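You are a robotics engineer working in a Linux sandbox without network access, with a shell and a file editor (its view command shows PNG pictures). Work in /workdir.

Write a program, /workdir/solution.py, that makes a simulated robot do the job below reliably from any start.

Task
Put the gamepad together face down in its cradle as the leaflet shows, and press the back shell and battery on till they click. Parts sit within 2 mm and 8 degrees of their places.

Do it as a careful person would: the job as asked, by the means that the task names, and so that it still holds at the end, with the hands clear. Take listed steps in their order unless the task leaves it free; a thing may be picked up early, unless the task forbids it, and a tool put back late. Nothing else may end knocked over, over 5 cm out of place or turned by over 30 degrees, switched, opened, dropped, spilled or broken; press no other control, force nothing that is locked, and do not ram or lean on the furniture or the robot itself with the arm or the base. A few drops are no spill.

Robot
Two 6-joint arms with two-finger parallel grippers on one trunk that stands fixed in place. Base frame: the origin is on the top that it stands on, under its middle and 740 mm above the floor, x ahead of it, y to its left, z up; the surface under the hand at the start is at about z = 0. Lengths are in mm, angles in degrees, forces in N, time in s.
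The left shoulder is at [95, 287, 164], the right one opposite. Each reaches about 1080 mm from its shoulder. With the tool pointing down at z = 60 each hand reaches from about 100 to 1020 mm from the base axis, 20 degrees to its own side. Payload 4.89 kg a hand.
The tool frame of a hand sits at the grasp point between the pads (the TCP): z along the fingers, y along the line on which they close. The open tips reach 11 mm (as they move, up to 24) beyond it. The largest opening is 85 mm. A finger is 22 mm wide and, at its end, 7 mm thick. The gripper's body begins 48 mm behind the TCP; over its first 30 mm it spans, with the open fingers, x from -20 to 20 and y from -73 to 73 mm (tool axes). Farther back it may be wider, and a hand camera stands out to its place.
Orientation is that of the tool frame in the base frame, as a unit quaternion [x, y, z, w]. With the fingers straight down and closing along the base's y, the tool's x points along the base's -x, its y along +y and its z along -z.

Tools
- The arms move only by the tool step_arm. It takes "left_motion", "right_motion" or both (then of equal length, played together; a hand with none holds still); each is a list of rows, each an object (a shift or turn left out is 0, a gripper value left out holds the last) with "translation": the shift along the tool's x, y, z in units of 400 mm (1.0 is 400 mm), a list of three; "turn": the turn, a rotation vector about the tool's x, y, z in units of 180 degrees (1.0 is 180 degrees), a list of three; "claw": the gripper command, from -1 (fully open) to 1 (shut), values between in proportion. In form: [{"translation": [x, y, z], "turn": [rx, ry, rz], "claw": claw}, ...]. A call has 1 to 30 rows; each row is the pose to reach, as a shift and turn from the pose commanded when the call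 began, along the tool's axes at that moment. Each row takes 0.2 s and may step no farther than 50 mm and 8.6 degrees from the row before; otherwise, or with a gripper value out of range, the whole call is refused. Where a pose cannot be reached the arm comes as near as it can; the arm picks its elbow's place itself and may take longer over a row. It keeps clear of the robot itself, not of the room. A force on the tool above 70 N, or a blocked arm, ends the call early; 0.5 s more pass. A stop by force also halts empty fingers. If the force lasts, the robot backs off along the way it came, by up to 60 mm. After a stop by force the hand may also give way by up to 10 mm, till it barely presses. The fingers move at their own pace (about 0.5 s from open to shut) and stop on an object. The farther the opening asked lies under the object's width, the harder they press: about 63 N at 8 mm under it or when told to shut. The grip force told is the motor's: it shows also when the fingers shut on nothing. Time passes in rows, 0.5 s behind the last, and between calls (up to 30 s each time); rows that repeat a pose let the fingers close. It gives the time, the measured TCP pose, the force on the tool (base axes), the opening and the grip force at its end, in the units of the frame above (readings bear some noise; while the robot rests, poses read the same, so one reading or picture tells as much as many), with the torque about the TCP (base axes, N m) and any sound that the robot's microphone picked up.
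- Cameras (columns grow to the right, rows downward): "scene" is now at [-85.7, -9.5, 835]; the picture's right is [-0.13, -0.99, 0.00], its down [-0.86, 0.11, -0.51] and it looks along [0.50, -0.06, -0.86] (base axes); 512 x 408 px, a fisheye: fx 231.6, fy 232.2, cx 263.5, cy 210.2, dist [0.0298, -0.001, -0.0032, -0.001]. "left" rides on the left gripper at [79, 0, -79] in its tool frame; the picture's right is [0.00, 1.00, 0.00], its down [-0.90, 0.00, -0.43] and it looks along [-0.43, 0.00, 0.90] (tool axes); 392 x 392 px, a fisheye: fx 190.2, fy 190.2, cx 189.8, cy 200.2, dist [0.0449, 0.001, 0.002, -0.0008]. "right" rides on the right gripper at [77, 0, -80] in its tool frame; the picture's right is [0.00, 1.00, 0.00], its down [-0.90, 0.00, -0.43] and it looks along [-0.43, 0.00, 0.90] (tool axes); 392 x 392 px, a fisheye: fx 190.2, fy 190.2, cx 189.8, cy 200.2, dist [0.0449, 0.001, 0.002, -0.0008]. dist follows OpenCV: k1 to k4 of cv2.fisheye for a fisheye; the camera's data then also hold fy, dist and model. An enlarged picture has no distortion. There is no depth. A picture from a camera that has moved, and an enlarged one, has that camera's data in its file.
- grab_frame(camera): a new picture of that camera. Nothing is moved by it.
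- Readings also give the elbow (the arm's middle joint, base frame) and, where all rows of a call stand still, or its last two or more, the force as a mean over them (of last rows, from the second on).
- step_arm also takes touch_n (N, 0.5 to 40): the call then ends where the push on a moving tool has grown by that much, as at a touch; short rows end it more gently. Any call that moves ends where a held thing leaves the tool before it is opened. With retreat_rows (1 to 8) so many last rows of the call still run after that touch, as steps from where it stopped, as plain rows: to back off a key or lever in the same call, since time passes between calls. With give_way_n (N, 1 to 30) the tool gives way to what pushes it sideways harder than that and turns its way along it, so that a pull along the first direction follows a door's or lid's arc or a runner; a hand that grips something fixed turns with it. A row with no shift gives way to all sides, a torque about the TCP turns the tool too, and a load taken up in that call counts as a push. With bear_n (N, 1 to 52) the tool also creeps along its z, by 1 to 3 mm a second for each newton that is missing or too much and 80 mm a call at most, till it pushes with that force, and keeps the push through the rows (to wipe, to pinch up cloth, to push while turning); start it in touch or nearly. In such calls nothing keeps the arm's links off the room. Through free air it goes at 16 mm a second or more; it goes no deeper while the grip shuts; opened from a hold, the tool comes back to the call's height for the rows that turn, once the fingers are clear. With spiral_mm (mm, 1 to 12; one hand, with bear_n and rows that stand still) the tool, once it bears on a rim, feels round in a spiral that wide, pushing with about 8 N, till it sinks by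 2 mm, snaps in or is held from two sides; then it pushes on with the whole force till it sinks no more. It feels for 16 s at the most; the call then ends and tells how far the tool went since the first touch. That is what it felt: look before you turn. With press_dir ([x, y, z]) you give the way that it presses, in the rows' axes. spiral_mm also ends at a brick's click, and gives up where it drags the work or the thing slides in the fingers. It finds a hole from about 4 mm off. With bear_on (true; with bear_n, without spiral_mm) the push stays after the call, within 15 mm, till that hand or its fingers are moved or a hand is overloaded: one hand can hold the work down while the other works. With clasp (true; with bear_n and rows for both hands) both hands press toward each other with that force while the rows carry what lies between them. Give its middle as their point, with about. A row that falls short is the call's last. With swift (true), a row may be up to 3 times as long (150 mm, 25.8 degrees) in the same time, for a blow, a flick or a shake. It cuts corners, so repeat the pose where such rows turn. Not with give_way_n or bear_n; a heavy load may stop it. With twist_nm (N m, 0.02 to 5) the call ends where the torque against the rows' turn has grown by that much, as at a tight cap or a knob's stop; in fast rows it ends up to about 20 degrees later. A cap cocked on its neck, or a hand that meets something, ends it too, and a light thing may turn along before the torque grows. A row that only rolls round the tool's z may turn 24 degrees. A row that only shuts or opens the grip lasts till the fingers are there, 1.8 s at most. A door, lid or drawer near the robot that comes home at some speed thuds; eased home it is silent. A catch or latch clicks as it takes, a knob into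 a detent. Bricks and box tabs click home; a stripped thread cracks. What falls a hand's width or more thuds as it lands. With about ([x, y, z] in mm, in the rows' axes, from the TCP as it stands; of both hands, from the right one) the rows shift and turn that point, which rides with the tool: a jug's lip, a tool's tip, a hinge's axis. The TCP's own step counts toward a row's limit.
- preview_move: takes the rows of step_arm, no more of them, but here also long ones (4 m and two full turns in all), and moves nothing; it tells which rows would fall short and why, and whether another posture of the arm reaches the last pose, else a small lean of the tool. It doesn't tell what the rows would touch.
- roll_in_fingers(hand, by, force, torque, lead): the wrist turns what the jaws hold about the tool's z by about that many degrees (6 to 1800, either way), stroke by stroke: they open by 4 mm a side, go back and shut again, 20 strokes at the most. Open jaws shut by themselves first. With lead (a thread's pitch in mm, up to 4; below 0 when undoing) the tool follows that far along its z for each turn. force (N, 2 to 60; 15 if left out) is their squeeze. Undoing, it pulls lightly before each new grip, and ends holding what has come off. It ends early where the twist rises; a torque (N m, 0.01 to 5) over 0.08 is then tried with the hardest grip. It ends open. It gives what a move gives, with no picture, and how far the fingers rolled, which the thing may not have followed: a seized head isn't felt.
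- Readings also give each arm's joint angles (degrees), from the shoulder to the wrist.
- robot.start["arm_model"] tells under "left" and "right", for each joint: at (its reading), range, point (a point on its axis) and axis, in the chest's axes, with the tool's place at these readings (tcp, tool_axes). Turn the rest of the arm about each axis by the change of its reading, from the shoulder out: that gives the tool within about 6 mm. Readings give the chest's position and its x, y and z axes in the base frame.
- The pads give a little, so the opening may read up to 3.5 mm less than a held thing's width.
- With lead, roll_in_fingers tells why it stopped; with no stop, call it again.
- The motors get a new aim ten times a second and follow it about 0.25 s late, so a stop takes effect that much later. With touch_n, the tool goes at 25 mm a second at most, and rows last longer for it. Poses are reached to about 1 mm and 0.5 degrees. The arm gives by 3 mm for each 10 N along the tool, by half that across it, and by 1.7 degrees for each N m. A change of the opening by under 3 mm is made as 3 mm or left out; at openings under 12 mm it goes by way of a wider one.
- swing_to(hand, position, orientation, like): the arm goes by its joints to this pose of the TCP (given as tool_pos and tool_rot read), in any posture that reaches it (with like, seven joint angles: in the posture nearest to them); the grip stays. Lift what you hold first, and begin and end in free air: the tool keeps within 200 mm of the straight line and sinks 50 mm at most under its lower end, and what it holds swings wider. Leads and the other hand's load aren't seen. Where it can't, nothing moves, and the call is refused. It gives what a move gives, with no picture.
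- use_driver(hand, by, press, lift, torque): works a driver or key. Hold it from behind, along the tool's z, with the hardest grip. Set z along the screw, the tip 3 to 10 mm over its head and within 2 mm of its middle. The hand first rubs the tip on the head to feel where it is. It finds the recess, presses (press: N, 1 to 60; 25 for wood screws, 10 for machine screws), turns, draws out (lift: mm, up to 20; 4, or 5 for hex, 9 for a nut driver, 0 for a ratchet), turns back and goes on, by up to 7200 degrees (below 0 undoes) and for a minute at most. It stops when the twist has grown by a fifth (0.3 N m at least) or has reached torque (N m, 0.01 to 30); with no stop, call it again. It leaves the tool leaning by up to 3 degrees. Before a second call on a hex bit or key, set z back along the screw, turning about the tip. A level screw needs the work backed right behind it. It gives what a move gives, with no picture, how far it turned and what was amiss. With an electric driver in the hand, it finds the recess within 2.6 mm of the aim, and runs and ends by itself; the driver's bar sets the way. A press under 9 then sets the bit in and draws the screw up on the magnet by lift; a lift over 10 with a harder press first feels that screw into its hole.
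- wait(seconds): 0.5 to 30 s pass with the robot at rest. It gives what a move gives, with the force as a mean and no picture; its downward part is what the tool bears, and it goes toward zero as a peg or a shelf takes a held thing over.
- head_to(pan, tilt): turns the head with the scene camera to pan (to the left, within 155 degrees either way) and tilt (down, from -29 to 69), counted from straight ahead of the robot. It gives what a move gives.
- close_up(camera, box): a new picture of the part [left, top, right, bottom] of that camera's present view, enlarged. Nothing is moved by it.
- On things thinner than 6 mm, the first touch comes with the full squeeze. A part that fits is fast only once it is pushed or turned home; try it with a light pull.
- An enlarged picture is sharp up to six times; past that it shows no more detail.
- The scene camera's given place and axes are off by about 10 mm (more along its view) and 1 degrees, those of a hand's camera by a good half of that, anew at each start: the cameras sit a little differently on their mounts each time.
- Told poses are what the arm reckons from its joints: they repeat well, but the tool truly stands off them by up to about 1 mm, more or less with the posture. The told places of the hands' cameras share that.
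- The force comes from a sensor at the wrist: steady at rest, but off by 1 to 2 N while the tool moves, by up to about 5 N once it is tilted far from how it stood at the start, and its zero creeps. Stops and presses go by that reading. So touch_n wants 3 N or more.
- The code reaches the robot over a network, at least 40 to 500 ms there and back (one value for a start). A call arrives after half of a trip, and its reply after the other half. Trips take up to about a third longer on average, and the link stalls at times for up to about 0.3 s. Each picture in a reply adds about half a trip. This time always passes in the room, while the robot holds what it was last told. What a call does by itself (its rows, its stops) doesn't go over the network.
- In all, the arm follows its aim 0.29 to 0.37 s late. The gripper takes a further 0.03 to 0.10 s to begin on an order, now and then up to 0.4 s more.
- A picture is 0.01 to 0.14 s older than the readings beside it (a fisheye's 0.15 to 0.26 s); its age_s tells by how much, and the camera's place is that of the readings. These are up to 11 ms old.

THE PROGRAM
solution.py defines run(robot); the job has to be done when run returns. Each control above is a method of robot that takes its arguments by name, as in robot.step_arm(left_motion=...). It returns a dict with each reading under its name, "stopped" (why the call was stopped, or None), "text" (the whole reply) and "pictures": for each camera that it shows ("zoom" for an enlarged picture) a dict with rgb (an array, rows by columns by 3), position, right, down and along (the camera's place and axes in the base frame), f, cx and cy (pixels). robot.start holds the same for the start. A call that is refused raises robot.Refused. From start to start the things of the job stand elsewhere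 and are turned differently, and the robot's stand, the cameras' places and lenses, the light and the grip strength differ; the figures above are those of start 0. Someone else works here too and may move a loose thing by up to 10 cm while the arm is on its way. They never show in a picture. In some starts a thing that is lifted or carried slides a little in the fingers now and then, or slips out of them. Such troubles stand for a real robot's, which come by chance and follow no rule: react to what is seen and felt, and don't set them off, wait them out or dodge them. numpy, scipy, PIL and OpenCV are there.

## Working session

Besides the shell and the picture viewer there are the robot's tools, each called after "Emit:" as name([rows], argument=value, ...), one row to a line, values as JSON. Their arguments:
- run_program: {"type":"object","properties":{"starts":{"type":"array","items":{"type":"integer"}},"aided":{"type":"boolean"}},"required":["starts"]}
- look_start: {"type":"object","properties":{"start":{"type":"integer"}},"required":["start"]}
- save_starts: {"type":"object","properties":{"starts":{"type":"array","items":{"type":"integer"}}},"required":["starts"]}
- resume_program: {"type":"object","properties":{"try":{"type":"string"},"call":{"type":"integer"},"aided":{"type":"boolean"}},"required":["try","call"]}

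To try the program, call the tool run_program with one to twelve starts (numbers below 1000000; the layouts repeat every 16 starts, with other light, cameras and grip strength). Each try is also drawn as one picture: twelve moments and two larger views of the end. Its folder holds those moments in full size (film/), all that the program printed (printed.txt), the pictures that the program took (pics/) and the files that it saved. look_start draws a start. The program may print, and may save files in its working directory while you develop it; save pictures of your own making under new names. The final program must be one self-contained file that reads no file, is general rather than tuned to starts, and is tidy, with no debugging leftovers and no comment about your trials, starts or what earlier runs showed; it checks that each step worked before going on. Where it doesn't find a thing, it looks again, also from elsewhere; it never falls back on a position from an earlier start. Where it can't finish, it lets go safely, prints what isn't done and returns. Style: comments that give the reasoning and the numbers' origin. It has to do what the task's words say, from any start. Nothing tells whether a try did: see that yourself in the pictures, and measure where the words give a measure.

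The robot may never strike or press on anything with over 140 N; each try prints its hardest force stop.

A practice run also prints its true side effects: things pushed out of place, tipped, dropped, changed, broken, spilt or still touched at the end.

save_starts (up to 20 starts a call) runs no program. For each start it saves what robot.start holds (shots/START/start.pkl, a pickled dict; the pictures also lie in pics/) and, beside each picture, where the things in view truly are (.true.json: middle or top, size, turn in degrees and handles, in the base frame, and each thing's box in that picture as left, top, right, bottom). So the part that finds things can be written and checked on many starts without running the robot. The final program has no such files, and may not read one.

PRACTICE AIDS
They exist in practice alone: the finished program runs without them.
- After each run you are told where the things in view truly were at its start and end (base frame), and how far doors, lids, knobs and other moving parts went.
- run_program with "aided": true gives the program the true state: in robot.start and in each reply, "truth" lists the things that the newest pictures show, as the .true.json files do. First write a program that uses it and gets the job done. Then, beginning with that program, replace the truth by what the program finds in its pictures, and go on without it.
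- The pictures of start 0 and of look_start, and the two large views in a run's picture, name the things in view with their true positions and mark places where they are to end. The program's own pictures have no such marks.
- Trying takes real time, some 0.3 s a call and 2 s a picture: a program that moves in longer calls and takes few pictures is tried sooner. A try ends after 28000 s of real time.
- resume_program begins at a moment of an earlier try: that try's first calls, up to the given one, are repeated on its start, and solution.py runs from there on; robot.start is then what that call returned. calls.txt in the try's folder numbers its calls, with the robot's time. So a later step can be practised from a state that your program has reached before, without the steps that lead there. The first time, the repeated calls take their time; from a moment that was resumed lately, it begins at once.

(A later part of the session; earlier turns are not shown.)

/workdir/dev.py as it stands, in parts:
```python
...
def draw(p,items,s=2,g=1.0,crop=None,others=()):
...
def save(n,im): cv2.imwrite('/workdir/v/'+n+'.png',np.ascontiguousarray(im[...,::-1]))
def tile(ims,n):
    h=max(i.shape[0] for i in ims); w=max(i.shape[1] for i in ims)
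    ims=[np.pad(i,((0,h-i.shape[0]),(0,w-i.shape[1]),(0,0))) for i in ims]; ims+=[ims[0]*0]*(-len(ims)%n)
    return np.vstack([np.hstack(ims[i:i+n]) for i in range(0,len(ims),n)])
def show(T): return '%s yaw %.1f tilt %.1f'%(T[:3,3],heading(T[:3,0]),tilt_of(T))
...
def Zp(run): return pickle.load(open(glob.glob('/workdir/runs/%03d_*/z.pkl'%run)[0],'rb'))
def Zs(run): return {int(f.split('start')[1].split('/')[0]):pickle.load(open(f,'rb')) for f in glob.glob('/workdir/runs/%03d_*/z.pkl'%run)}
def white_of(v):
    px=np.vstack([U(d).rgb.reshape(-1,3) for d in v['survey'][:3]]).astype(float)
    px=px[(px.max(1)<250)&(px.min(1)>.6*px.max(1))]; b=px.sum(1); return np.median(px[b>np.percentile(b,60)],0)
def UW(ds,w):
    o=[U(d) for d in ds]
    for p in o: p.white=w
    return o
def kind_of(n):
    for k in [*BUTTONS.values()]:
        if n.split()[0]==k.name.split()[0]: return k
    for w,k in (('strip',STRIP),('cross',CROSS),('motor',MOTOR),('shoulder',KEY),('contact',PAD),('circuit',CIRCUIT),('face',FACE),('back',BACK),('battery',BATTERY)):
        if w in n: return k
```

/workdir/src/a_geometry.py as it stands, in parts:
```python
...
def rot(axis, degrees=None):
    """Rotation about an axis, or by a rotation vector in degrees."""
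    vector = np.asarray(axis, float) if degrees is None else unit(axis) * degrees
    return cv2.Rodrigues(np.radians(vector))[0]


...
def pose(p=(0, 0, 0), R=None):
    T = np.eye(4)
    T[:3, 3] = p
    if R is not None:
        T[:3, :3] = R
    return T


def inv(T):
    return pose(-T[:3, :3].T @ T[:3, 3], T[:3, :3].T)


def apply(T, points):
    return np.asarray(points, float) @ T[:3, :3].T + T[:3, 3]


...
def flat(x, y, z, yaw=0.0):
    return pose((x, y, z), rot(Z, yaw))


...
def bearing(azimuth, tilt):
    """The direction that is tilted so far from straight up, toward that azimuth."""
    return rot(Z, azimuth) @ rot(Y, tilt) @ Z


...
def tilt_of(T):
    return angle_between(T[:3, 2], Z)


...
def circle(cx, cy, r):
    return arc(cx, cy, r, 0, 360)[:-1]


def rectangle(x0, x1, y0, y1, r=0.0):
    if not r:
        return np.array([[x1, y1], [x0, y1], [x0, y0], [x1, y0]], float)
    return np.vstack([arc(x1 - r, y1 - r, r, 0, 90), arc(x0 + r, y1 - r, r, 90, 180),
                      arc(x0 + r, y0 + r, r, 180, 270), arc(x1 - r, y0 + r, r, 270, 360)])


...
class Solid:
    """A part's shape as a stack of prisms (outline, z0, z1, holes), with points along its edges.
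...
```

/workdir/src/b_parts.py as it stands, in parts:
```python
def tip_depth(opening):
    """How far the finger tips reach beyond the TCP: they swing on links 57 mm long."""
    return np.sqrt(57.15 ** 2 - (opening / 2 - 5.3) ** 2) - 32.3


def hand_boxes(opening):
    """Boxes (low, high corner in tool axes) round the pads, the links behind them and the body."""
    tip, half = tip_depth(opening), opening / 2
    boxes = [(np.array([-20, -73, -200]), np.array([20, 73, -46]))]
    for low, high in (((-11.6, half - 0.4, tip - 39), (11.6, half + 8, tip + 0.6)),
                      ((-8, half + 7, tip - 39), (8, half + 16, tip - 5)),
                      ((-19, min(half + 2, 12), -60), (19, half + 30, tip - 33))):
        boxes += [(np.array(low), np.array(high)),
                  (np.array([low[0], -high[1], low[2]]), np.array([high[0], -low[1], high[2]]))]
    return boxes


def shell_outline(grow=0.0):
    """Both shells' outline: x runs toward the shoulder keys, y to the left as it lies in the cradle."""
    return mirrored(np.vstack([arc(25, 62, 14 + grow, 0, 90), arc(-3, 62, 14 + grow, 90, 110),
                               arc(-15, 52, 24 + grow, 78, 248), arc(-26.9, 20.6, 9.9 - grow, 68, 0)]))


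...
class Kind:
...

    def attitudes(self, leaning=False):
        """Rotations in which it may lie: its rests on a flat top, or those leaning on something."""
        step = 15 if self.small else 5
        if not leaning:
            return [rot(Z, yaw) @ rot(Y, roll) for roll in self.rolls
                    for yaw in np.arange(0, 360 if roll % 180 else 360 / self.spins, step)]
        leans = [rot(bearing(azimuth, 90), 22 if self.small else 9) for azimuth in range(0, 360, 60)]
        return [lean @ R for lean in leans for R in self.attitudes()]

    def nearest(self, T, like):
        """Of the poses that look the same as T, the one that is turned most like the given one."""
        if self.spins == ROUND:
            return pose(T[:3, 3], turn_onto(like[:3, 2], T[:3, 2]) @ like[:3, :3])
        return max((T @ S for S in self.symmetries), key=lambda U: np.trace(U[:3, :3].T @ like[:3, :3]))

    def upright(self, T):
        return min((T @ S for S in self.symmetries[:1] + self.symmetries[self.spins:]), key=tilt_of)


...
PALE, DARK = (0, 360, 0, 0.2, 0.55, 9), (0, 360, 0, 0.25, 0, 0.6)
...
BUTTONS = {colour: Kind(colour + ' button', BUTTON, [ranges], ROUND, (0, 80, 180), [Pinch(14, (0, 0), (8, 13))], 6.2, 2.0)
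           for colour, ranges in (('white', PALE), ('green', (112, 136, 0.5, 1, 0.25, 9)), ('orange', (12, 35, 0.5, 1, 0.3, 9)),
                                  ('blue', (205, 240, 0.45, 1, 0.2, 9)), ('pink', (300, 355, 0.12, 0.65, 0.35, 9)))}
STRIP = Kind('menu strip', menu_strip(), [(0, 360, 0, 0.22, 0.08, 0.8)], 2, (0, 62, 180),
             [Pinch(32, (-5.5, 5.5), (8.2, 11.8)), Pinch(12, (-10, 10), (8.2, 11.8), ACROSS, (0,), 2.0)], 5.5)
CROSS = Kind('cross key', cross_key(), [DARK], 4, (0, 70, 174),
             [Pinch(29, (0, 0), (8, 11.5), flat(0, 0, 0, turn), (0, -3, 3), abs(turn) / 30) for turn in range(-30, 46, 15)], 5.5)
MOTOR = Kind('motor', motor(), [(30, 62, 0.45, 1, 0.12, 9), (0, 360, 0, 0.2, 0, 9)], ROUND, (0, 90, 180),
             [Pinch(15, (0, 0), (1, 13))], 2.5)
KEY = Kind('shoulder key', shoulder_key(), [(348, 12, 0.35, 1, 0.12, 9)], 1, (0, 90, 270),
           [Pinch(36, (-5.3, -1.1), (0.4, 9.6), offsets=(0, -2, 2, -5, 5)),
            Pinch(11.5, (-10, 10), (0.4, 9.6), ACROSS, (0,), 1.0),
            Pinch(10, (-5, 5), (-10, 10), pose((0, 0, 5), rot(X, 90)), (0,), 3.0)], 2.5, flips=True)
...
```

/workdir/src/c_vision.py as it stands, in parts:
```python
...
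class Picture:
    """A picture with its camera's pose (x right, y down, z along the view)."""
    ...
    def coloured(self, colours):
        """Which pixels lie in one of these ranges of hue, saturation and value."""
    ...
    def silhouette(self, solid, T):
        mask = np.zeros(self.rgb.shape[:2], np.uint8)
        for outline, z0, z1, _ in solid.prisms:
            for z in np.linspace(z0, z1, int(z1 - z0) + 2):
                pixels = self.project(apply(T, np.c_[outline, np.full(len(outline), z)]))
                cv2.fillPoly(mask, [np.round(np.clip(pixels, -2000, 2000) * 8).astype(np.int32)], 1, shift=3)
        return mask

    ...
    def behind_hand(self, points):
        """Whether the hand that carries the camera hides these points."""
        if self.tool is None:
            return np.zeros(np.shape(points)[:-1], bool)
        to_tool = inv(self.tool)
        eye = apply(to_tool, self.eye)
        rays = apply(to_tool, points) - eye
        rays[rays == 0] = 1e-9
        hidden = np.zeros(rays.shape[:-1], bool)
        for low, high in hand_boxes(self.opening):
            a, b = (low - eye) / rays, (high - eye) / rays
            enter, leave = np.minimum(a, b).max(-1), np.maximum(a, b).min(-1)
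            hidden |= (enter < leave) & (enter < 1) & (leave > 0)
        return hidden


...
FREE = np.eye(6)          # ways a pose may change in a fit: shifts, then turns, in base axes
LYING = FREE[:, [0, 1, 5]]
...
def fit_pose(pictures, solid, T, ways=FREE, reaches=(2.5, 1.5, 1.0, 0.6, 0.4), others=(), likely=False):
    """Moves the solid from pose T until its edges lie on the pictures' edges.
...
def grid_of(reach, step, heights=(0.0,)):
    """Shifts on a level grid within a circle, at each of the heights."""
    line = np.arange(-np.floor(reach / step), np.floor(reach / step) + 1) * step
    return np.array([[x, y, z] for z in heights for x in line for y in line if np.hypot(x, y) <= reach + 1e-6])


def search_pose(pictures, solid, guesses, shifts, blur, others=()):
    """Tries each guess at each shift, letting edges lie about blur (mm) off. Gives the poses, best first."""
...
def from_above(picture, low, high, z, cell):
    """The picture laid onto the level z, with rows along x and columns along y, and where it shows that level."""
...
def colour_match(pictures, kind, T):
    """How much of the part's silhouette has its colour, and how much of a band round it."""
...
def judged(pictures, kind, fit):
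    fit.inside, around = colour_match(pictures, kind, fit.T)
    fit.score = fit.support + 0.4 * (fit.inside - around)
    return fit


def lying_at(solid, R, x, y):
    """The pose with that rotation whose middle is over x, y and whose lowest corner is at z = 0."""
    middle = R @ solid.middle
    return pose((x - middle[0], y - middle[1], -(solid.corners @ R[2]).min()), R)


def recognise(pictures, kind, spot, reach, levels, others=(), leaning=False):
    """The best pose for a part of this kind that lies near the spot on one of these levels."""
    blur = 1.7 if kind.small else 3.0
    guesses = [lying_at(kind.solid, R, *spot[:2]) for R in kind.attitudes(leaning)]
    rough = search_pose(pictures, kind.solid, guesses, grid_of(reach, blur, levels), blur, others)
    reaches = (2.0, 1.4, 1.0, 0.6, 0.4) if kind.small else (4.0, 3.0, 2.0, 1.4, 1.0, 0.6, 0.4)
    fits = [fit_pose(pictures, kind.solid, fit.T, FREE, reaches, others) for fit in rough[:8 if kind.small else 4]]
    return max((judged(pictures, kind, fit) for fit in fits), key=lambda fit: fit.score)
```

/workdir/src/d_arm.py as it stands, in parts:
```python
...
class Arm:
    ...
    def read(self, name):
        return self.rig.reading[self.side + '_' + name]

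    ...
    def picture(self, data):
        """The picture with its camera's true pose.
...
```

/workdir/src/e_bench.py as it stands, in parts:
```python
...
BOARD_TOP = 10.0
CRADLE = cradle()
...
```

View /workdir/v/a.png

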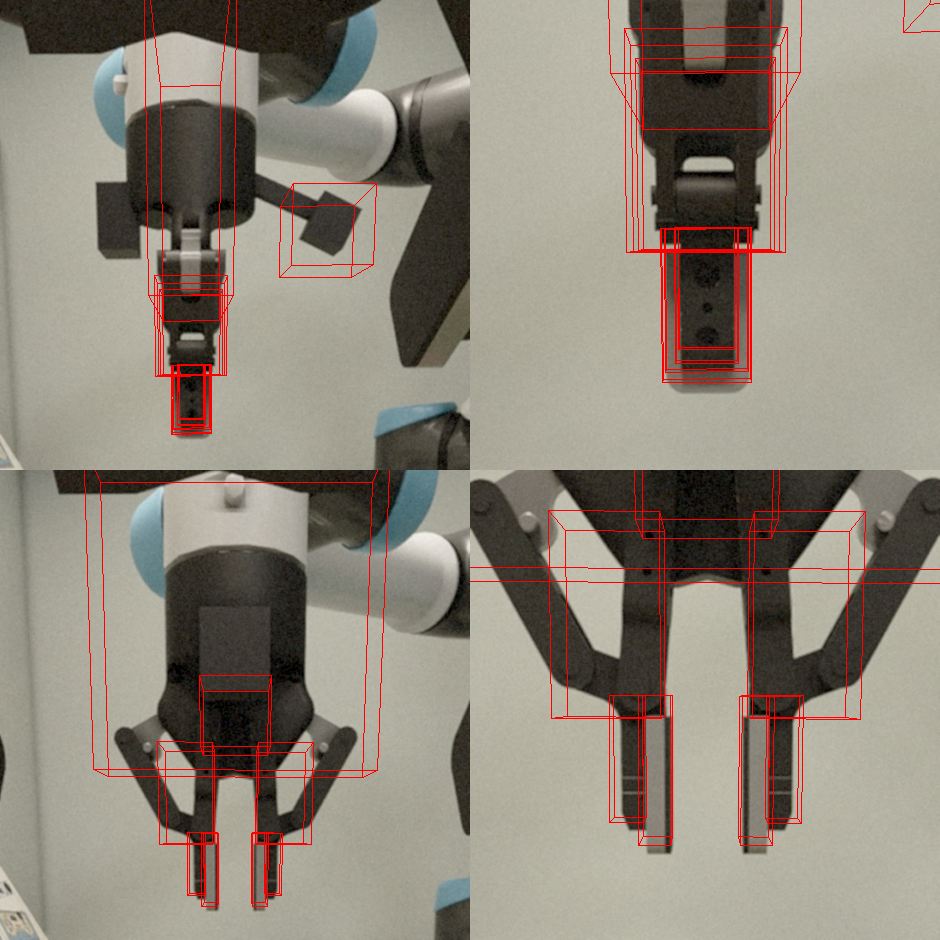

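```bash
cd /workdir
python3 - <<'EOF'
import re
s=open('/workdir/src/b_parts.py').read()
a=s.index('def hand_boxes'); b=s.index('def shell_outline')
s=s[:a]+'''def finger_boxes(opening):
    """Boxes (low and high corner in tool axes) round the two pads, their backings and their links."""
    tip, half = tip_depth(opening), opening / 2
    boxes = []
    for low, high in (((-11, half, tip - 38), (11, half + 7.5, tip)),
                      ((-7.5, half + 7.5, tip - 38), (7.5, half + 14.5, tip - 6)),
                      ((-19, min(half + 2, 12), -60), (19, half + 35, tip - 36))):
        boxes += [(np.array(low), np.array(high)),
                  (np.array([low[0], -high[1], low[2]]), np.array([high[0], -low[1], high[2]]))]
    return boxes


# The gripper's knuckles, its body, the box on its back and the camera's housing.
BODY_BOXES = [(np.array(low), np.array(high)) for low, high in (
    ((-20, -73, -90), (20, 73, -46)), ((-42, -45, -200), (42, 45, -76)),
    ((-64, -24, -128), (-40, 24, -76)), ((68, -20, -118), (107, 20, -76)))]


'''+s[b:]
open('/workdir/src/b_parts.py','w').write(s)
s=open('/workdir/src/c_vision.py').read()
s=s.replace('''        for low, high in hand_boxes(self.opening):
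            a, b = (low - eye) / rays, (high - eye) / rays''','''        for low, high in finger_boxes(self.opening) + BODY_BOXES[:1]:
            a, b = (low - 0.6 - eye) / rays, (high + 0.6 - eye) / rays''')
open('/workdir/src/c_vision.py','w').write(s)
EOF
python3 -c "import numpy,cv2,scipy;print(numpy.__version__,cv2.__version__,scipy.__version__)"
cat > t9.py <<'EOF'
from dev import *
z=Zs(9); z[3]=Zp(8)
GREEN=(105,165,0.1,1,0.05,9); 
class Overhead(Picture):
    def __init__(self, picture, centre, half, board):
        low=np.asarray(centre[:2])-half
        image, self.shown = from_above(picture, low, low+2*half, BOARD_TOP, 1.0)
        eye=picture.eye
        super().__init__({'rgb': image, 'f': eye[2]-BOARD_TOP, 'cx': eye[1]-low[1], 'cy': eye[0]-low[0]}, pose(eye, np.stack([Y, X, -Z], 1)))
        self.white=picture.white; self.low=low
        ground=Picture({'rgb':cv2.medianBlur(image,45),'f':1,'cx':0,'cy':0},self.camera)
        self.res=np.linalg.norm(self.smooth-ground.smooth,axis=2)
        odd=(self.res>28)
        on_board=cv2.erode(self.silhouette(*board),np.ones((5,5)))>0
        odd|=~self.coloured([GREEN])&(on_board|~self.coloured([PALE]))
        self.odd=cv2.morphologyEx((odd&self.shown).astype(np.uint8),cv2.MORPH_OPEN,np.ones((4,4)))
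BOARD=Solid([(rectangle(-130,130,-300,300),0,10)],6,2.0)
import sys
for k in map(int,sys.argv[1:]):
    v=z[k]; w=white_of(v); board=(BOARD,v['cradle']@flat(65,0,-10)); ims=[]; ky=v['cradle'][1,3]
    for p,c in zip(UW(v['survey'],w),[(340,-200),(340,20),(340,240),(100,240),(100,20),(100,-180)]):
        o=Overhead(p,np.array(c)+[0,ky],150,board); im=o.rgb*o.shown[...,None]
        im2=im.copy(); im2[o.odd>0]=(255,0,255)
        ims+=[im[::-1,::-1],im2[::-1,::-1]]
    save('s%d'%k,tile(ims,4))
EOF
python3 t9.py 6 12
```

```text
2.3.5 4.12.0 1.16.1
```

View /workdir/v/s6.png

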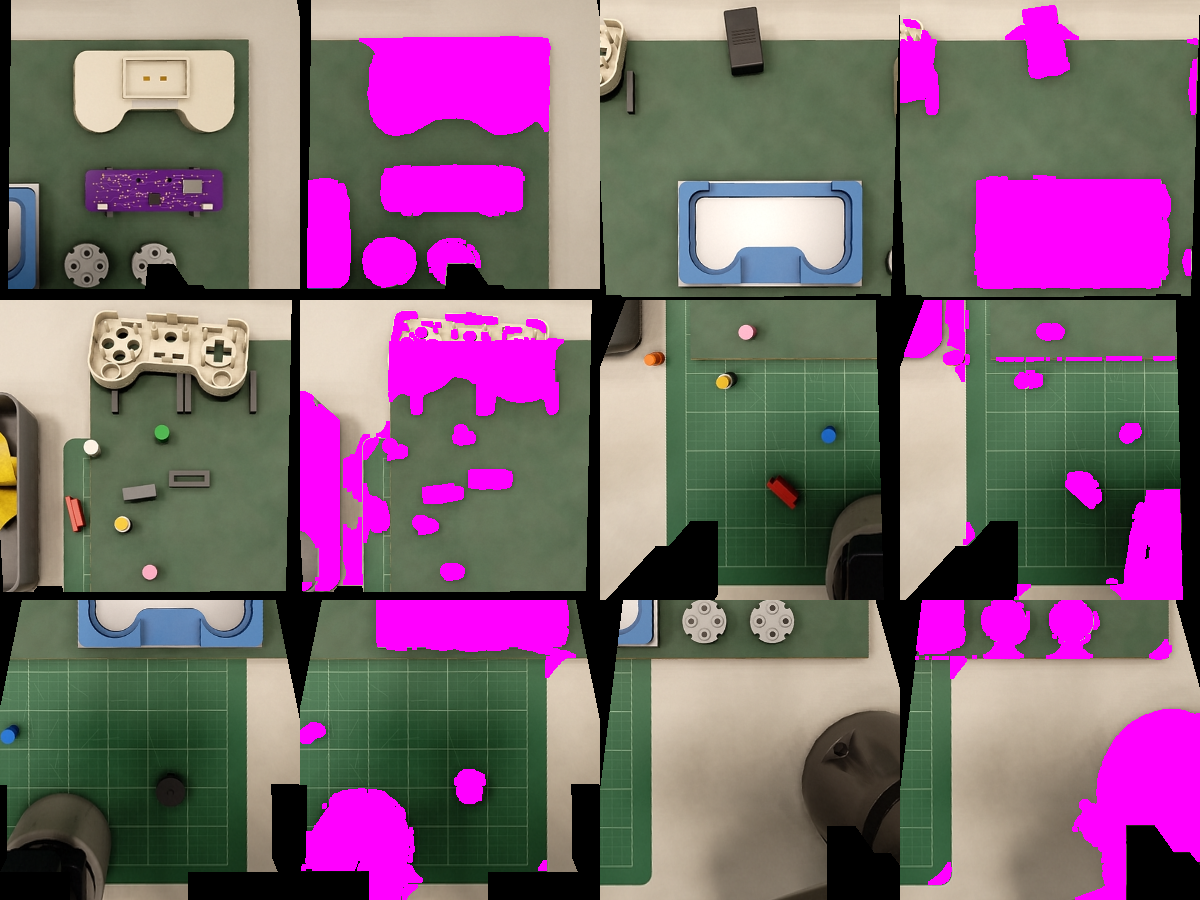

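```bash
cd /workdir && cat > t10.py <<'EOF'
exec(open('t9.py').read().split('import sys')[0])
def cands(views,kind):
    found=[]
    size=kind.solid.high-kind.solid.low
    inner=int(np.sqrt(size[0]*size[1])*0.9)|1; outer=int(2*kind.solid.radius+12)|1
    for o in views:
        m=o.coloured(kind.colours)&o.shown
        m=cv2.morphologyEx(m.astype(np.uint8),cv2.MORPH_OPEN,np.ones((3,3)))*(0.3+0.7*np.clip(o.res/28,0,1)**2 if kind.small else 1.0)
        m=m.astype(np.float32)
        a=cv2.GaussianBlur(m,(0,0),inner/3.5); 
        big=outer+ (14 if kind.small else 30)
        ring=(cv2.boxFilter(m,-1,(big,big),normalize=False)-cv2.boxFilter(m,-1,(outer,outer),normalize=False))/(big**2-outer**2)
        s=a-1.0*ring
        pk=(s==cv2.dilate(s,np.ones((inner,inner))))&(s>0.1)
        for i,j in zip(*np.nonzero(pk)): found.append((s[i,j],o.low+[i,j]))
    out=[]
    for s,p in sorted(found,key=lambda f:-f[0]):
        if all(np.linalg.norm(p-q)>inner+4 for _,q in out): out.append((s,p))
    return out
for k in sorted(z):
    v=z[k]; w=white_of(v); board=(BOARD,v['cradle']@flat(65,0,-10)); ky=v['cradle'][1,3]
    views=[Overhead(p,np.array(c)+[0,ky],150,board) for p,c in zip(UW(v['survey'],w),[(340,-200),(340,20),(340,240),(100,240),(100,20),(100,-180)])]
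    s=''
    for t in v['truth']:
        kind=kind_of(t['name'])
        if kind is None or 'leaflet' in t['name']: continue
        c=cands(views,kind); d=[np.linalg.norm(p-t['centre'][:2]) for _,p in c]
        i=[n for n,e in enumerate(d) if e<(14 if kind.small else 40)]
        s+=' %s %s;'%(kind.name[:3],'%d/%.1f/%.0f'%(i[0],c[i[0]][0],d[i[0]]) if i else 'NONE%s'%t['centre'][:2])
    print(k,len(views),s)
EOF
python3 t10.py
```

```text
0 6  fac NONE[390.0, 195.0]; cro 0/0.9/2; ora 0/0.9/1; blu 0/0.9/1; men 1/0.8/5; sho 1/0.8/2; sho 0/0.8/1; mot 2/0.9/1; mot 5/0.8/3; con 0/0.6/4; con 1/0.6/2; cir 0/0.7/1; bac NONE[395.0, -210.0]; bat 22/0.4/12; gre 0/0.9/1; pin 0/0.9/2; whi 1/0.9/2;
1 6  fac NONE[390.0, 95.0]; cro 0/0.8/1; pin 0/0.9/4; men 26/0.6/6; sho 1/0.7/1; mot 13/0.7/2; con 0/0.7/2; con 3/0.5/8; cir 0/0.7/2; bac NONE[407.0, -300.0]; bat 30/0.4/39; ora 0/0.9/0; gre 0/0.9/1; blu 0/0.9/6; whi 2/0.9/2; sho 0/0.7/1; mot 6/0.8/3;
3 6  fac NONE[390.0, 295.0]; cro 0/0.8/1; ora 0/0.9/4; gre 0/0.9/1; pin 0/0.9/3; blu 0/0.9/2; whi 0/0.9/6; men 45/0.4/11; sho 0/0.8/3; sho 1/0.8/3; mot 7/0.8/3; mot 3/0.8/5; con 0/0.7/2; con 2/0.6/6; cir 0/0.7/2; bac NONE[421.0, -74.0];
4 6  fac NONE[390.0, 295.0]; cro 2/0.6/6; ora 0/0.9/1; gre 0/0.9/1; pin 0/0.9/1; blu 0/0.9/1; sho 1/0.8/2; mot 2/0.8/0; mot 6/0.8/1; con 0/0.7/3; con 2/0.6/4; cir 0/0.7/1; bac NONE[395.0, -110.0]; bat 29/0.4/13; whi 0/0.9/0; men 1/0.8/6; sho 0/0.8/4;
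5 6  fac NONE[390.0, 195.0]; cro 0/0.9/1; ora 0/0.9/0; blu NONE[277.0, 315.0]; whi 2/0.8/2; sho 0/0.8/2; mot 2/0.8/1; mot 1/0.8/5; con 0/0.7/4; con 1/0.6/3; cir 0/0.7/1; bac NONE[395.0, -210.0]; bat NONE[374.0, 70.0]; gre 0/0.9/1; pin 0/0.9/1; men 1/0.9/1; sho 1/0.8/1;
6 6  fac NONE[432.0, 109.0]; cro 1/0.7/0; ora 0/0.9/4; gre 0/0.9/4; pin 0/0.9/4; whi 10/0.7/7; men 32/0.6/6; sho 1/0.8/4; mot 1/0.8/3; mot 28/0.6/8; con 0/0.7/4; con 2/0.5/3; cir 0/0.7/0; bac NONE[395.0, -310.0]; bat 25/0.5/30; blu 0/0.9/1; sho 0/0.9/3;
11 6  fac NONE[402.0, 126.0]; cro 19/0.4/6; ora 0/0.9/1; gre 0/0.9/1; pin 0/0.9/3; blu 1/0.9/2; whi 14/0.7/4; men 2/0.8/1; sho 0/0.8/1; sho 1/0.8/3; mot NONE[340.0, 228.0]; mot 20/0.6/14; con 0/0.7/3; con 3/0.6/7; cir 0/0.7/1; bac NONE[395.0, -260.0];
12 6  fac NONE[390.0, 195.0]; gre 0/0.9/4; sho 0/0.8/1; mot 67/0.4/2; mot 3/0.9/5; con 0/0.7/3; con 1/0.7/0; cir 0/0.7/0; bac NONE[395.0, -210.0]; bat 33/0.4/36; cro 0/0.7/2; ora 0/0.9/1; pin 0/0.9/1; blu 0/0.9/2; whi 0/0.9/0; men 2/0.8/0; sho 1/0.8/2;
15 6  fac NONE[386.0, 123.0]; pin 0/0.9/1; blu 1/0.9/1; whi 0/0.9/5; sho 1/0.7/1; mot 8/0.8/5; mot 4/0.8/6; con 1/0.7/2; con 2/0.6/4; cir 0/0.7/1; bac NONE[395.0, -210.0]; bat NONE[370.0, -34.0]; cro 14/0.5/13; ora 0/0.9/0; gre 0/0.9/1; men 0/0.8/2; sho 0/0.8/4;
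```

```bash
cd /workdir && cat > t10.py <<'EOF'
exec(open('t9.py').read().split('import sys')[0])
import sys
def upright_post(x,y,r,h): return (Solid([(circle(0,0,r),0,h)],20,5.0),flat(x,y,0))
POSTS=[upright_post(0,0,45,250),upright_post(60,420,90,60),upright_post(60,-420,90,60)]
def cands(o,kind,known,ky):
    size=kind.solid.high-kind.solid.low
    inner=int(np.sqrt(size[0]*size[1])*0.9)|1; outer=int(2*kind.solid.radius+12)|1
    m=(o.coloured(kind.colours)&(o.odd>0))
    for s,T in known: m&=o.silhouette(s,T)==0
    m=cv2.morphologyEx(m.astype(np.uint8),cv2.MORPH_OPEN,np.ones((3,3))).astype(np.float32)
    a=cv2.GaussianBlur(m,(0,0),inner/3.5)
    pk=(a==cv2.dilate(a,np.ones((inner,inner))))&(a>0.2)
    out=[]
    for i,j in sorted(zip(*np.nonzero(pk)),key=lambda c:-a[c]):
        p=o.low+[i,j]
        if -40<p[0]<480 and abs(p[1]-ky)<360 and all(np.linalg.norm(p-q)>inner for q in out): out.append(p)
    return out
for k in sorted(z)[int(sys.argv[1])::2]:
    v=z[k]; w=white_of(v); board=(BOARD,v['cradle']@flat(65,0,-10)); ky=v['cradle'][1,3]
    pics=UW(v['survey'],w)
    views=[Overhead(p,np.array(c)+[0,ky],150,board) for p,c in zip(pics,[(340,-200),(340,20),(340,240),(100,240),(100,20),(100,-180)])]
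    s=''; res={}; t0=time.time()
    for t in v['truth']:
        kind=kind_of(t['name'])
        if kind is None or 'leaflet' in t['name']: continue
        if kind.name not in res:
            fits=[]
            for p,o in zip(pics,views):
                for c in cands(o,kind,POSTS+[(CRADLE,v['cradle'])],ky):
                    blur=2.0 if kind.small else 3.5
                    g=[lying_at(kind.solid,R,*c) for R in kind.attitudes()]
                    f=search_pose([p],kind.solid,g,grid_of(14 if kind.small else 35,blur,(5,) if kind.small else (14,)),blur,[])[0]
                    f=judged([p],kind,fit_pose([p],kind.solid,f.T,LYING,(3,2,1,.6)))
                    fits.append(f)
            n=len(fits); out=[]
            for f in sorted(fits,key=lambda f:-f.score):
                f.c=apply(f.T,kind.solid.middle)
                if all(np.linalg.norm(f.c-g.c)>14 for g in out): out.append(f)
            res[kind.name]=out,n
        c,n=res[kind.name]
        d=[np.linalg.norm(f.c[:2]-t['centre'][:2]) for f in c]
        i=[n for n,e in enumerate(d) if e<14]
        s+=' %s %s;'%(kind.name[:3],'%d/%d/%.1f'%(i[0],n,c[i[0]].score) if i else 'NONE%s'%t['centre'][:2])
    print(k,'%.0fs'%(time.time()-t0),s,flush=True)
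EOF
python3 t10.py 0 > o1.txt & python3 t10.py 1 > o2.txt; wait; cat o1.txt o2.txt
```

```text
0 57s  fac 0/6/0.7; cro 0/48/0.7; ora 0/1/0.9; blu 0/2/0.9; men 0/73/0.9; sho 0/3/1.0; sho 1/3/0.8; mot 5/121/0.6; mot 0/121/0.7; con 0/26/0.6; con 1/26/0.6; cir 0/1/0.7; bac 0/6/0.9; bat 0/27/0.6; gre 0/1/0.8; pin 0/2/0.9; whi 0/87/0.9;
3 57s  fac 0/8/0.6; cro 1/56/0.6; ora 0/2/1.1; gre 0/1/0.7; pin 0/1/1.1; blu 0/1/0.9; whi 0/84/1.0; men 10/95/0.5; sho 0/3/0.9; sho 1/3/0.8; mot 0/147/0.8; mot 2/147/0.8; con 0/28/0.7; con 1/28/0.7; cir 0/1/0.7; bac 0/8/0.8;
5 64s  fac 0/7/0.8; cro 0/59/0.8; ora 0/2/0.7; blu NONE[277.0, 315.0]; whi 0/91/1.2; sho 0/3/1.0; mot 4/124/0.5; mot 0/124/1.0; con 1/27/0.7; con 0/27/0.7; cir 0/1/0.8; bac 0/7/0.9; bat 5/33/0.4; gre 0/2/0.8; pin 0/1/0.9; men 2/92/0.7; sho 1/3/0.6;
11 45s  fac 0/6/0.6; cro 1/45/0.7; ora 0/1/1.0; gre 0/6/0.9; pin 0/1/0.7; blu 0/2/1.0; whi 0/83/1.1; men 1/66/0.7; sho 0/3/1.0; sho 1/3/0.7; mot 2/116/0.7; mot 4/116/0.5; con 1/29/0.7; con 0/29/0.7; cir 0/1/0.8; bac 0/6/0.6;
15 64s  fac 0/6/0.7; pin 0/1/0.9; blu 0/1/0.7; whi 0/82/1.1; sho 1/4/0.8; mot 1/135/0.7; mot 0/135/0.7; con 1/26/0.7; con 0/26/0.7; cir 0/1/0.7; bac 0/6/0.8; bat 0/34/0.5; cro 0/58/0.6; ora 0/1/0.9; gre 0/2/0.8; men 0/91/0.8; sho 0/4/0.9;
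1 57s  fac 0/6/0.6; cro 4/40/0.4; pin 0/1/1.1; men NONE[180.0, 106.0]; sho 1/2/0.8; mot 0/138/0.9; con 0/28/0.7; con 1/28/0.6; cir 0/1/0.8; bac 0/6/0.6; bat 4/26/0.4; ora 0/1/1.0; gre 0/1/0.8; blu 0/2/0.9; whi 0/85/0.9; sho 0/2/0.9; mot 1/138/0.8;
4 68s  fac 0/7/0.7; cro 0/59/0.6; ora 0/1/0.9; gre 0/2/0.7; pin 0/1/0.7; blu 0/1/0.9; sho 1/2/0.8; mot 1/132/0.8; mot 0/132/0.8; con 0/31/0.7; con 1/31/0.7; cir 0/1/0.7; bac 0/7/0.9; bat 0/39/0.6; whi 0/88/0.9; men 0/86/0.8; sho 0/2/0.8;
6 58s  fac 1/6/0.4; cro 0/47/0.6; ora 0/1/0.9; gre 0/1/0.8; pin 0/2/1.2; whi 0/87/0.9; men 4/75/0.6; sho 0/2/0.9; mot 0/139/0.9; mot 3/139/0.6; con 0/25/0.7; con 1/25/0.7; cir 0/1/0.8; bac 0/6/0.8; bat 0/26/0.8; blu 0/2/1.0; sho 1/2/0.8;
12 57s  fac 0/6/0.7; gre 0/1/0.9; sho 1/2/0.6; mot 14/121/0.4; mot 0/121/0.8; con 0/28/0.6; con 1/28/0.6; cir 0/1/0.8; bac 0/6/0.9; bat 2/30/0.4; cro 0/47/0.7; ora 0/2/0.9; pin 0/1/0.9; blu 0/1/0.9; whi 1/88/0.6; men 0/67/0.7; sho 0/2/0.7;
```

```bash
cd /workdir && python3 - <<'EOF'
s=open('/workdir/src/c_vision.py').read()
a=s.index('def recognise')
s=s[:a]+'''def recognise(pictures, kind, spot, reach, levels, others=(), leaning=False):
    """The best pose for a part of this kind that lies near the spot on one of these levels."""
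    blur = 1.7 if kind.small else 3.0
    reaches = (2.0, 1.4, 1.0, 0.6, 0.4) if kind.small else (4.0, 3.0, 2.0, 1.4, 1.0, 0.6, 0.4)
    fits = []
    for roll in kind.rolls:
        guesses = [lying_at(kind.solid, R, *spot[:2]) for R in kind.attitudes(roll, leaning)]
        rough = search_pose(pictures, kind.solid, guesses, grid_of(reach, blur, levels), blur, others)
        fits += [fit_pose(pictures, kind.solid, fit.T, FREE, reaches, others) for fit in rough[:3]]
    return max((judged(pictures, kind, fit) for fit in fits), key=lambda fit: fit.score)
'''
open('/workdir/src/c_vision.py','w').write(s)
s=open('/workdir/src/b_parts.py').read()
a=s.index('    def attitudes'); b=s.index('    def nearest')
s=s[:a]+'''    def attitudes(self, roll, leaning=False):
        """Rotations in which it may lie with that roll: on a flat top, or leaning on something."""
        yaws = np.arange(0, 360 if roll % 180 else 360 / self.spins, 15 if self.small else 5)
        leans = [rot(bearing(azimuth, 90), 20 if self.small else 9) for azimuth in range(0, 360, 60)]
        return [lean @ rot(Z, yaw) @ rot(Y, roll) for lean in (leans if leaning else [np.eye(3)]) for yaw in yaws]

'''+s[b:]
s=s.replace('''(('white', PALE), ('green', (112, 136, 0.5, 1, 0.25, 9)), ('orange', (12, 35, 0.5, 1, 0.3, 9)),
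                                  ('blue', (205, 240, 0.45, 1, 0.2, 9)), ('pink', (300, 355, 0.12, 0.65, 0.35, 9)))''','''(('green', (112, 136, 0.5, 1, 0.15, 9)), ('white', PALE), ('orange', (12, 35, 0.45, 1, 0.2, 9)),
                                  ('blue', (205, 240, 0.4, 1, 0.12, 9)), ('pink', (300, 355, 0.12, 0.65, 0.2, 9)))''')
open('/workdir/src/b_parts.py','w').write(s)
EOF
cat > t5.py <<'EOF'
from dev import *
import sys,collections
z=Zs(9); z[3]=Zp(8)
rng=np.random.default_rng(0)
BOARD=Solid([(rectangle(-130,130,-300,300),0,10)],6,2.0)
ks=sorted(z)[int(sys.argv[1])::2]
for k in ks:
    v=z[k]; w=white_of(v); board=v['cradle']@flat(65,0,-10); others=[(BOARD,board)]; s=''
    t0=time.time()
    for t,ps in v['close']:
        kind=kind_of(t['name']); pics=UW(ps,w); c=np.array(t['centre'],float)
        q=np.abs(apply(inv(board),c)[:2])-[130,300]; edge=abs(q.max())<25
        levels=(0,10) if edge else (10,) if q.max()<0 else (0,)
        spot=c+rng.uniform(-6,6,3)
        f=max((recognise(pics,kind,spot,12,levels,others,l) for l in ([False,True] if edge else [False])),key=lambda f:f.score)
        tl=tilt_of(kind.upright(f.T)); e=np.linalg.norm(apply(f.T,kind.solid.middle)-c)
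        bad=e>2 or abs(tl-t['tilt'])>4
        s+=' %s %.2f/%.2f/%.2f%s'%(kind.name[:3],f.support,f.inside,f.score,' BAD e%.1f t%.0f/%d'%(e,tl,t['tilt']) if bad else '')
        for r in (BUTTONS['white'],BUTTONS['orange'],BUTTONS['green'],MOTOR,STRIP,CROSS):
            if r is kind or colour_match(pics,r,f.T)[0]<0.12: continue
            g=recognise(pics,r,spot,12,levels,others)
            if g.score>0.3 and g.support>0.22: s+=' [%s %.2f/%.2f/%.2f]'%(r.name[:3],g.support,g.inside,g.score)
        s+=';'
    print(k,'%.0fs'%(time.time()-t0),s,flush=True)
EOF
export OMP_NUM_THREADS=1 OPENBLAS_NUM_THREADS=1; python3 t5.py 0 > o1.txt & python3 t5.py 1 > o2.txt; wait; cat o1.txt o2.txt
```

```text
0 27s  cro 0.38/0.98/0.72; ora 0.47/0.91/0.84; blu 0.42/0.95/0.80; men 0.49/0.94/0.81; sho 0.32/0.88/0.63 BAD e2.2 t79/0; sho 0.48/0.77/0.79; mot 0.54/0.84/0.84; mot 0.48/0.76/0.79; gre 0.43/0.78/0.73; pin 0.59/0.98/0.98; whi 0.43/0.47/0.62;
3 29s  cro 0.33/0.98/0.69; ora 0.45/0.98/0.84; gre 0.33/0.87/0.68; pin 0.50/0.88/0.85; blu 0.40/0.91/0.77; whi 0.54/0.72/0.83 [mot 0.29/0.86/0.58]; men 0.35/0.89/0.61; sho 0.31/0.81/0.63 BAD e1.1 t84/0; sho 0.57/0.88/0.92; mot 0.44/0.77/0.75 [ora 0.25/0.16/0.32]; mot 0.49/0.79/0.80 [ora 0.28/0.15/0.34];
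5 31s  cro 0.47/0.97/0.81; ora 0.59/0.88/0.93; blu 0.57/0.65/0.83; whi 0.60/0.72/0.89 [mot 0.27/0.80/0.52]; sho 0.45/0.82/0.78; mot 0.46/0.73/0.74; mot 0.59/0.80/0.89; gre 0.44/0.97/0.82; pin 0.65/0.95/1.03; men 0.47/0.93/0.84; sho 0.59/0.84/0.93;
11 38s  cro 0.49/1.00/0.69; ora 0.61/0.94/0.99 [mot 0.29/0.38/0.44]; gre 0.41/0.90/0.65; pin 0.58/0.54/0.80 [whi 0.58/0.24/0.63]; blu 0.47/0.90/0.83; whi 0.58/0.72/0.86 [mot 0.26/0.82/0.46]; men 0.46/0.90/0.81; sho 0.52/0.86/0.86; sho 0.54/0.89/0.89; mot 0.54/0.76/0.73 [whi 0.31/0.21/0.34] [men 0.30/0.35/0.32]; mot 0.55/0.90/0.59 [ora 0.30/0.18/0.36];
15 37s  pin 0.44/0.78/0.76; blu 0.49/0.62/0.74 [whi 0.49/0.22/0.50]; whi 0.46/0.70/0.74 [mot 0.24/0.86/0.53]; sho 0.50/0.83/0.82; mot 0.41/0.83/0.59; mot 0.41/0.71/0.64; cro 0.30/0.99/0.46; ora 0.56/0.93/0.93; gre 0.34/0.80/0.66; men 0.47/0.93/0.84; sho 0.47/0.90/0.83;
1 37s  cro 0.37/0.99/0.63; pin 0.58/0.96/0.96; men 0.31/0.90/0.67; sho 0.51/0.72/0.80; mot 0.50/0.75/0.79; ora 0.63/0.93/1.00 [mot 0.23/0.42/0.39]; gre 0.49/0.75/0.79; blu 0.57/0.99/0.97; whi 0.66/0.76/0.97 [mot 0.32/0.81/0.64]; sho 0.57/0.87/0.92; mot 0.54/0.73/0.83 [ora 0.29/0.15/0.35];
4 26s  cro 0.35/1.00/0.43; ora 0.59/0.95/0.97; gre 0.53/0.89/0.82; pin 0.44/0.64/0.70 [whi 0.44/0.25/0.34]; blu 0.54/0.97/0.92; sho 0.36/0.87/0.69 BAD e1.3 t85/0; mot 0.48/0.78/0.79 [ora 0.25/0.27/0.35]; mot 0.44/0.78/0.73 [ora 0.26/0.19/0.34]; whi 0.67/0.72/0.96 [mot 0.25/0.79/0.57]; men 0.48/0.95/0.86; sho 0.30/0.87/0.63 BAD e1.5 t78/0;
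6 39s  cro 0.37/0.98/0.74; ora 0.48/0.92/0.85; gre 0.50/0.58/0.73 [whi 0.50/0.23/0.60]; pin 0.47/0.95/0.85; whi 0.57/0.74/0.85 [mot 0.26/0.84/0.51]; men 0.51/0.93/0.63; sho 0.39/0.80/0.71; mot 0.48/0.77/0.78 [ora 0.25/0.17/0.32]; mot 0.49/0.75/0.58; blu 0.46/0.82/0.79; sho 0.64/0.91/1.01;
12 34s  gre 0.41/0.59/0.65; sho 0.44/0.89/0.80; mot 0.36/0.83/0.51; mot 0.39/0.84/0.69 [ora 0.29/0.17/0.36]; cro 0.32/0.97/0.67; ora 0.51/0.87/0.85 [mot 0.27/0.15/0.33]; pin 0.57/0.92/0.94; blu 0.48/0.91/0.84; whi 0.47/0.64/0.72 [mot 0.27/0.67/0.53]; men 0.42/0.88/0.77; sho 0.52/0.85/0.86;
```

```bash
cd /workdir && cat > t11.py <<'EOF'
from dev import *
z=Zs(9); z[3]=Zp(8)
BOARD=Solid([(rectangle(-130,130,-300,300),0,10)],6,2.0)
ims=[]
for k,n in ((0,0),(4,0),(4,1)):
    v=z[k]; w=white_of(v); board=v['cradle']@flat(65,0,-10); others=[(BOARD,board)]
    t,ps=[c for c in v['close'] if 'shoulder' in c[0]['name']][n]
    pics=UW(ps,w); c=np.array(t['centre'],float); print(t)
    lev=(t['foot_top_z'][0],)
    for roll in KEY.rolls:
        g=[lying_at(KEY.solid,R,*c[:2]) for R in KEY.attitudes(roll)]
        r=search_pose(pics,KEY.solid,g,grid_of(6,1.7,lev),1.7,others)
        for f in r[:3]:
            h=fit_pose(pics,KEY.solid,f.T,FREE,(2,1.4,1,.6,.4),others); print(roll,'%.2f'%f.support,show(f.T),'->','%.2f'%h.support,show(h.T))
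        if roll==0: best=max((fit_pose(pics,KEY.solid,f.T,FREE,(2,1.4,1,.6,.4),others) for f in r[:3]),key=lambda f:f.support)
    ims+=[draw(p,[(KEY.solid,best.T)],1.5,1.2,60) for p in pics]
save('a',tile(ims,3))
EOF
python3 t11.py
```

```text
{'name': 'shoulder key', 'centre': [216.0, 168.0, 15.0], 'size': [36.0, 12.0, 10.0], 'yaw': 82.0, 'tilt': 0, 'foot_top_z': [10.0, 20.0]}
0 0.00 [210.9 166.3  10. ] yaw 0.0 tilt 0.0 -> 0.11 [212.28 166.65   8.45] yaw -3.4 tilt 11.2
0 0.00 [210.9 166.3  10. ] yaw 15.0 tilt 0.0 -> 0.08 [211.8  166.16  10.03] yaw 13.1 tilt 4.0
0 0.00 [210.9 166.3  10. ] yaw 30.0 tilt 0.0 -> 0.06 [210.   166.57   9.83] yaw 29.1 tilt 4.5
90 0.44 [219.25 164.6   15.75] yaw 180.0 tilt 90.0 -> 0.23 [218.91 163.91  15.63] yaw -162.1 tilt 80.9
90 0.43 [209.35 164.6   15.75] yaw 0.0 tilt 90.0 -> 0.22 [209.17 164.96  17.2 ] yaw -164.2 tilt 99.4
90 0.43 [209.52 169.28  15.75] yaw -15.0 tilt 90.0 -> 0.20 [209.38 169.13  16.74] yaw 145.9 tilt 99.7
270 0.50 [219.08 166.72  15.75] yaw 165.0 tilt 90.0 -> 0.21 [220.24 167.17  16.57] yaw 116.8 tilt 92.8
270 0.50 [209.52 169.28  15.75] yaw -15.0 tilt 90.0 -> 0.19 [210.41 168.8   16.21] yaw 97.8 tilt 88.8
270 0.49 [219.25 168.    15.75] yaw 180.0 tilt 90.0 -> 0.24 [219.48 167.88  15.59] yaw 40.6 tilt 86.1
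{'name': 'shoulder key', 'centre': [271.0, 352.0, 15.0], 'size': [36.0, 12.0, 10.0], 'yaw': -90.0, 'tilt': 0, 'foot_top_z': [10.0, 20.0]}
0 0.00 [265.9 350.3  10. ] yaw 0.0 tilt 0.0 -> 0.19 [266.2  351.43  10.03] yaw -0.0 tilt 0.8
0 0.00 [265.9 350.3  10. ] yaw 15.0 tilt 0.0 -> 0.09 [266.26 352.18   7.73] yaw 13.1 tilt 4.0
0 0.00 [265.9 350.3  10. ] yaw 30.0 tilt 0.0 -> 0.07 [266.58 352.4    9.17] yaw 28.0 tilt 6.8
90 0.55 [277.65 352.    15.75] yaw 180.0 tilt 90.0 -> 0.33 [276.64 351.63  15.55] yaw -177.5 tilt 84.9
90 0.54 [267.75 352.    15.75] yaw 0.0 tilt 90.0 -> 0.30 [266.81 351.63  16.26] yaw -176.1 tilt 93.1
90 0.39 [275.78 353.28  15.75] yaw -165.0 tilt 90.0 -> 0.11 [276.23 353.58  15.17] yaw -1.6 tilt 94.4
270 0.62 [267.75 352.    15.75] yaw -0.0 tilt 90.0 -> 0.36 [266.79 351.52  16.39] yaw -2.7 tilt 95.2
270 0.60 [277.65 352.    15.75] yaw 180.0 tilt 90.0 -> 0.36 [276.65 351.54  15.52] yaw -2.6 tilt 85.0
270 0.41 [267.92 350.72  15.75] yaw 15.0 tilt 90.0 -> 0.14 [268.12 351.02  14.75] yaw -65.5 tilt 91.4
{'name': 'shoulder key', 'centre': [68.0, 129.0, 5.0], 'size': [36.0, 12.0, 10.0], 'yaw': 97.0, 'tilt': 0, 'foot_top_z': [0.0, 10.0]}
0 0.48 [ 68. 129.   0.] yaw 180.0 tilt 0.0 -> 0.52 [ 69.13 128.33   0.52] yaw -172.7 tilt 0.2
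0 0.44 [ 68.  127.3   0. ] yaw -165.0 tilt 0.0 -> 0.52 [ 69.13 128.36   0.56] yaw -172.6 tilt 0.2
0 0.41 [ 68.  132.4   0. ] yaw 0.0 tilt 0.0 -> 0.34 [ 68.64 132.25   0.51] yaw 7.4 tilt 0.3
90 0.44 [ 61.35 129.     5.75] yaw 0.0 tilt 90.0 -> 0.19 [ 61.   128.4    5.52] yaw -110.9 tilt 91.3
90 0.43 [ 71.25 129.     5.75] yaw 180.0 tilt 90.0 -> 0.19 [ 70.82 128.74   5.19] yaw -117.3 tilt 88.4
90 0.37 [ 64.92 127.72   5.75] yaw 15.0 tilt 90.0 -> 0.26 [ 64.77 128.11   6.33] yaw 2.8 tilt 85.7
270 0.42 [ 63.05 129.     5.75] yaw -0.0 tilt 90.0 -> 0.17 [ 62.86 129.15   6.67] yaw -146.1 tilt 87.8
270 0.42 [ 71.25 129.     5.75] yaw 180.0 tilt 90.0 -> 0.17 [ 71.99 128.8    7.11] yaw -87.5 tilt 89.4
270 0.40 [ 63.22 127.72   5.75] yaw 15.0 tilt 90.0 -> 0.13 [ 62.91 126.75   5.13] yaw 20.0 tilt 93.8
```

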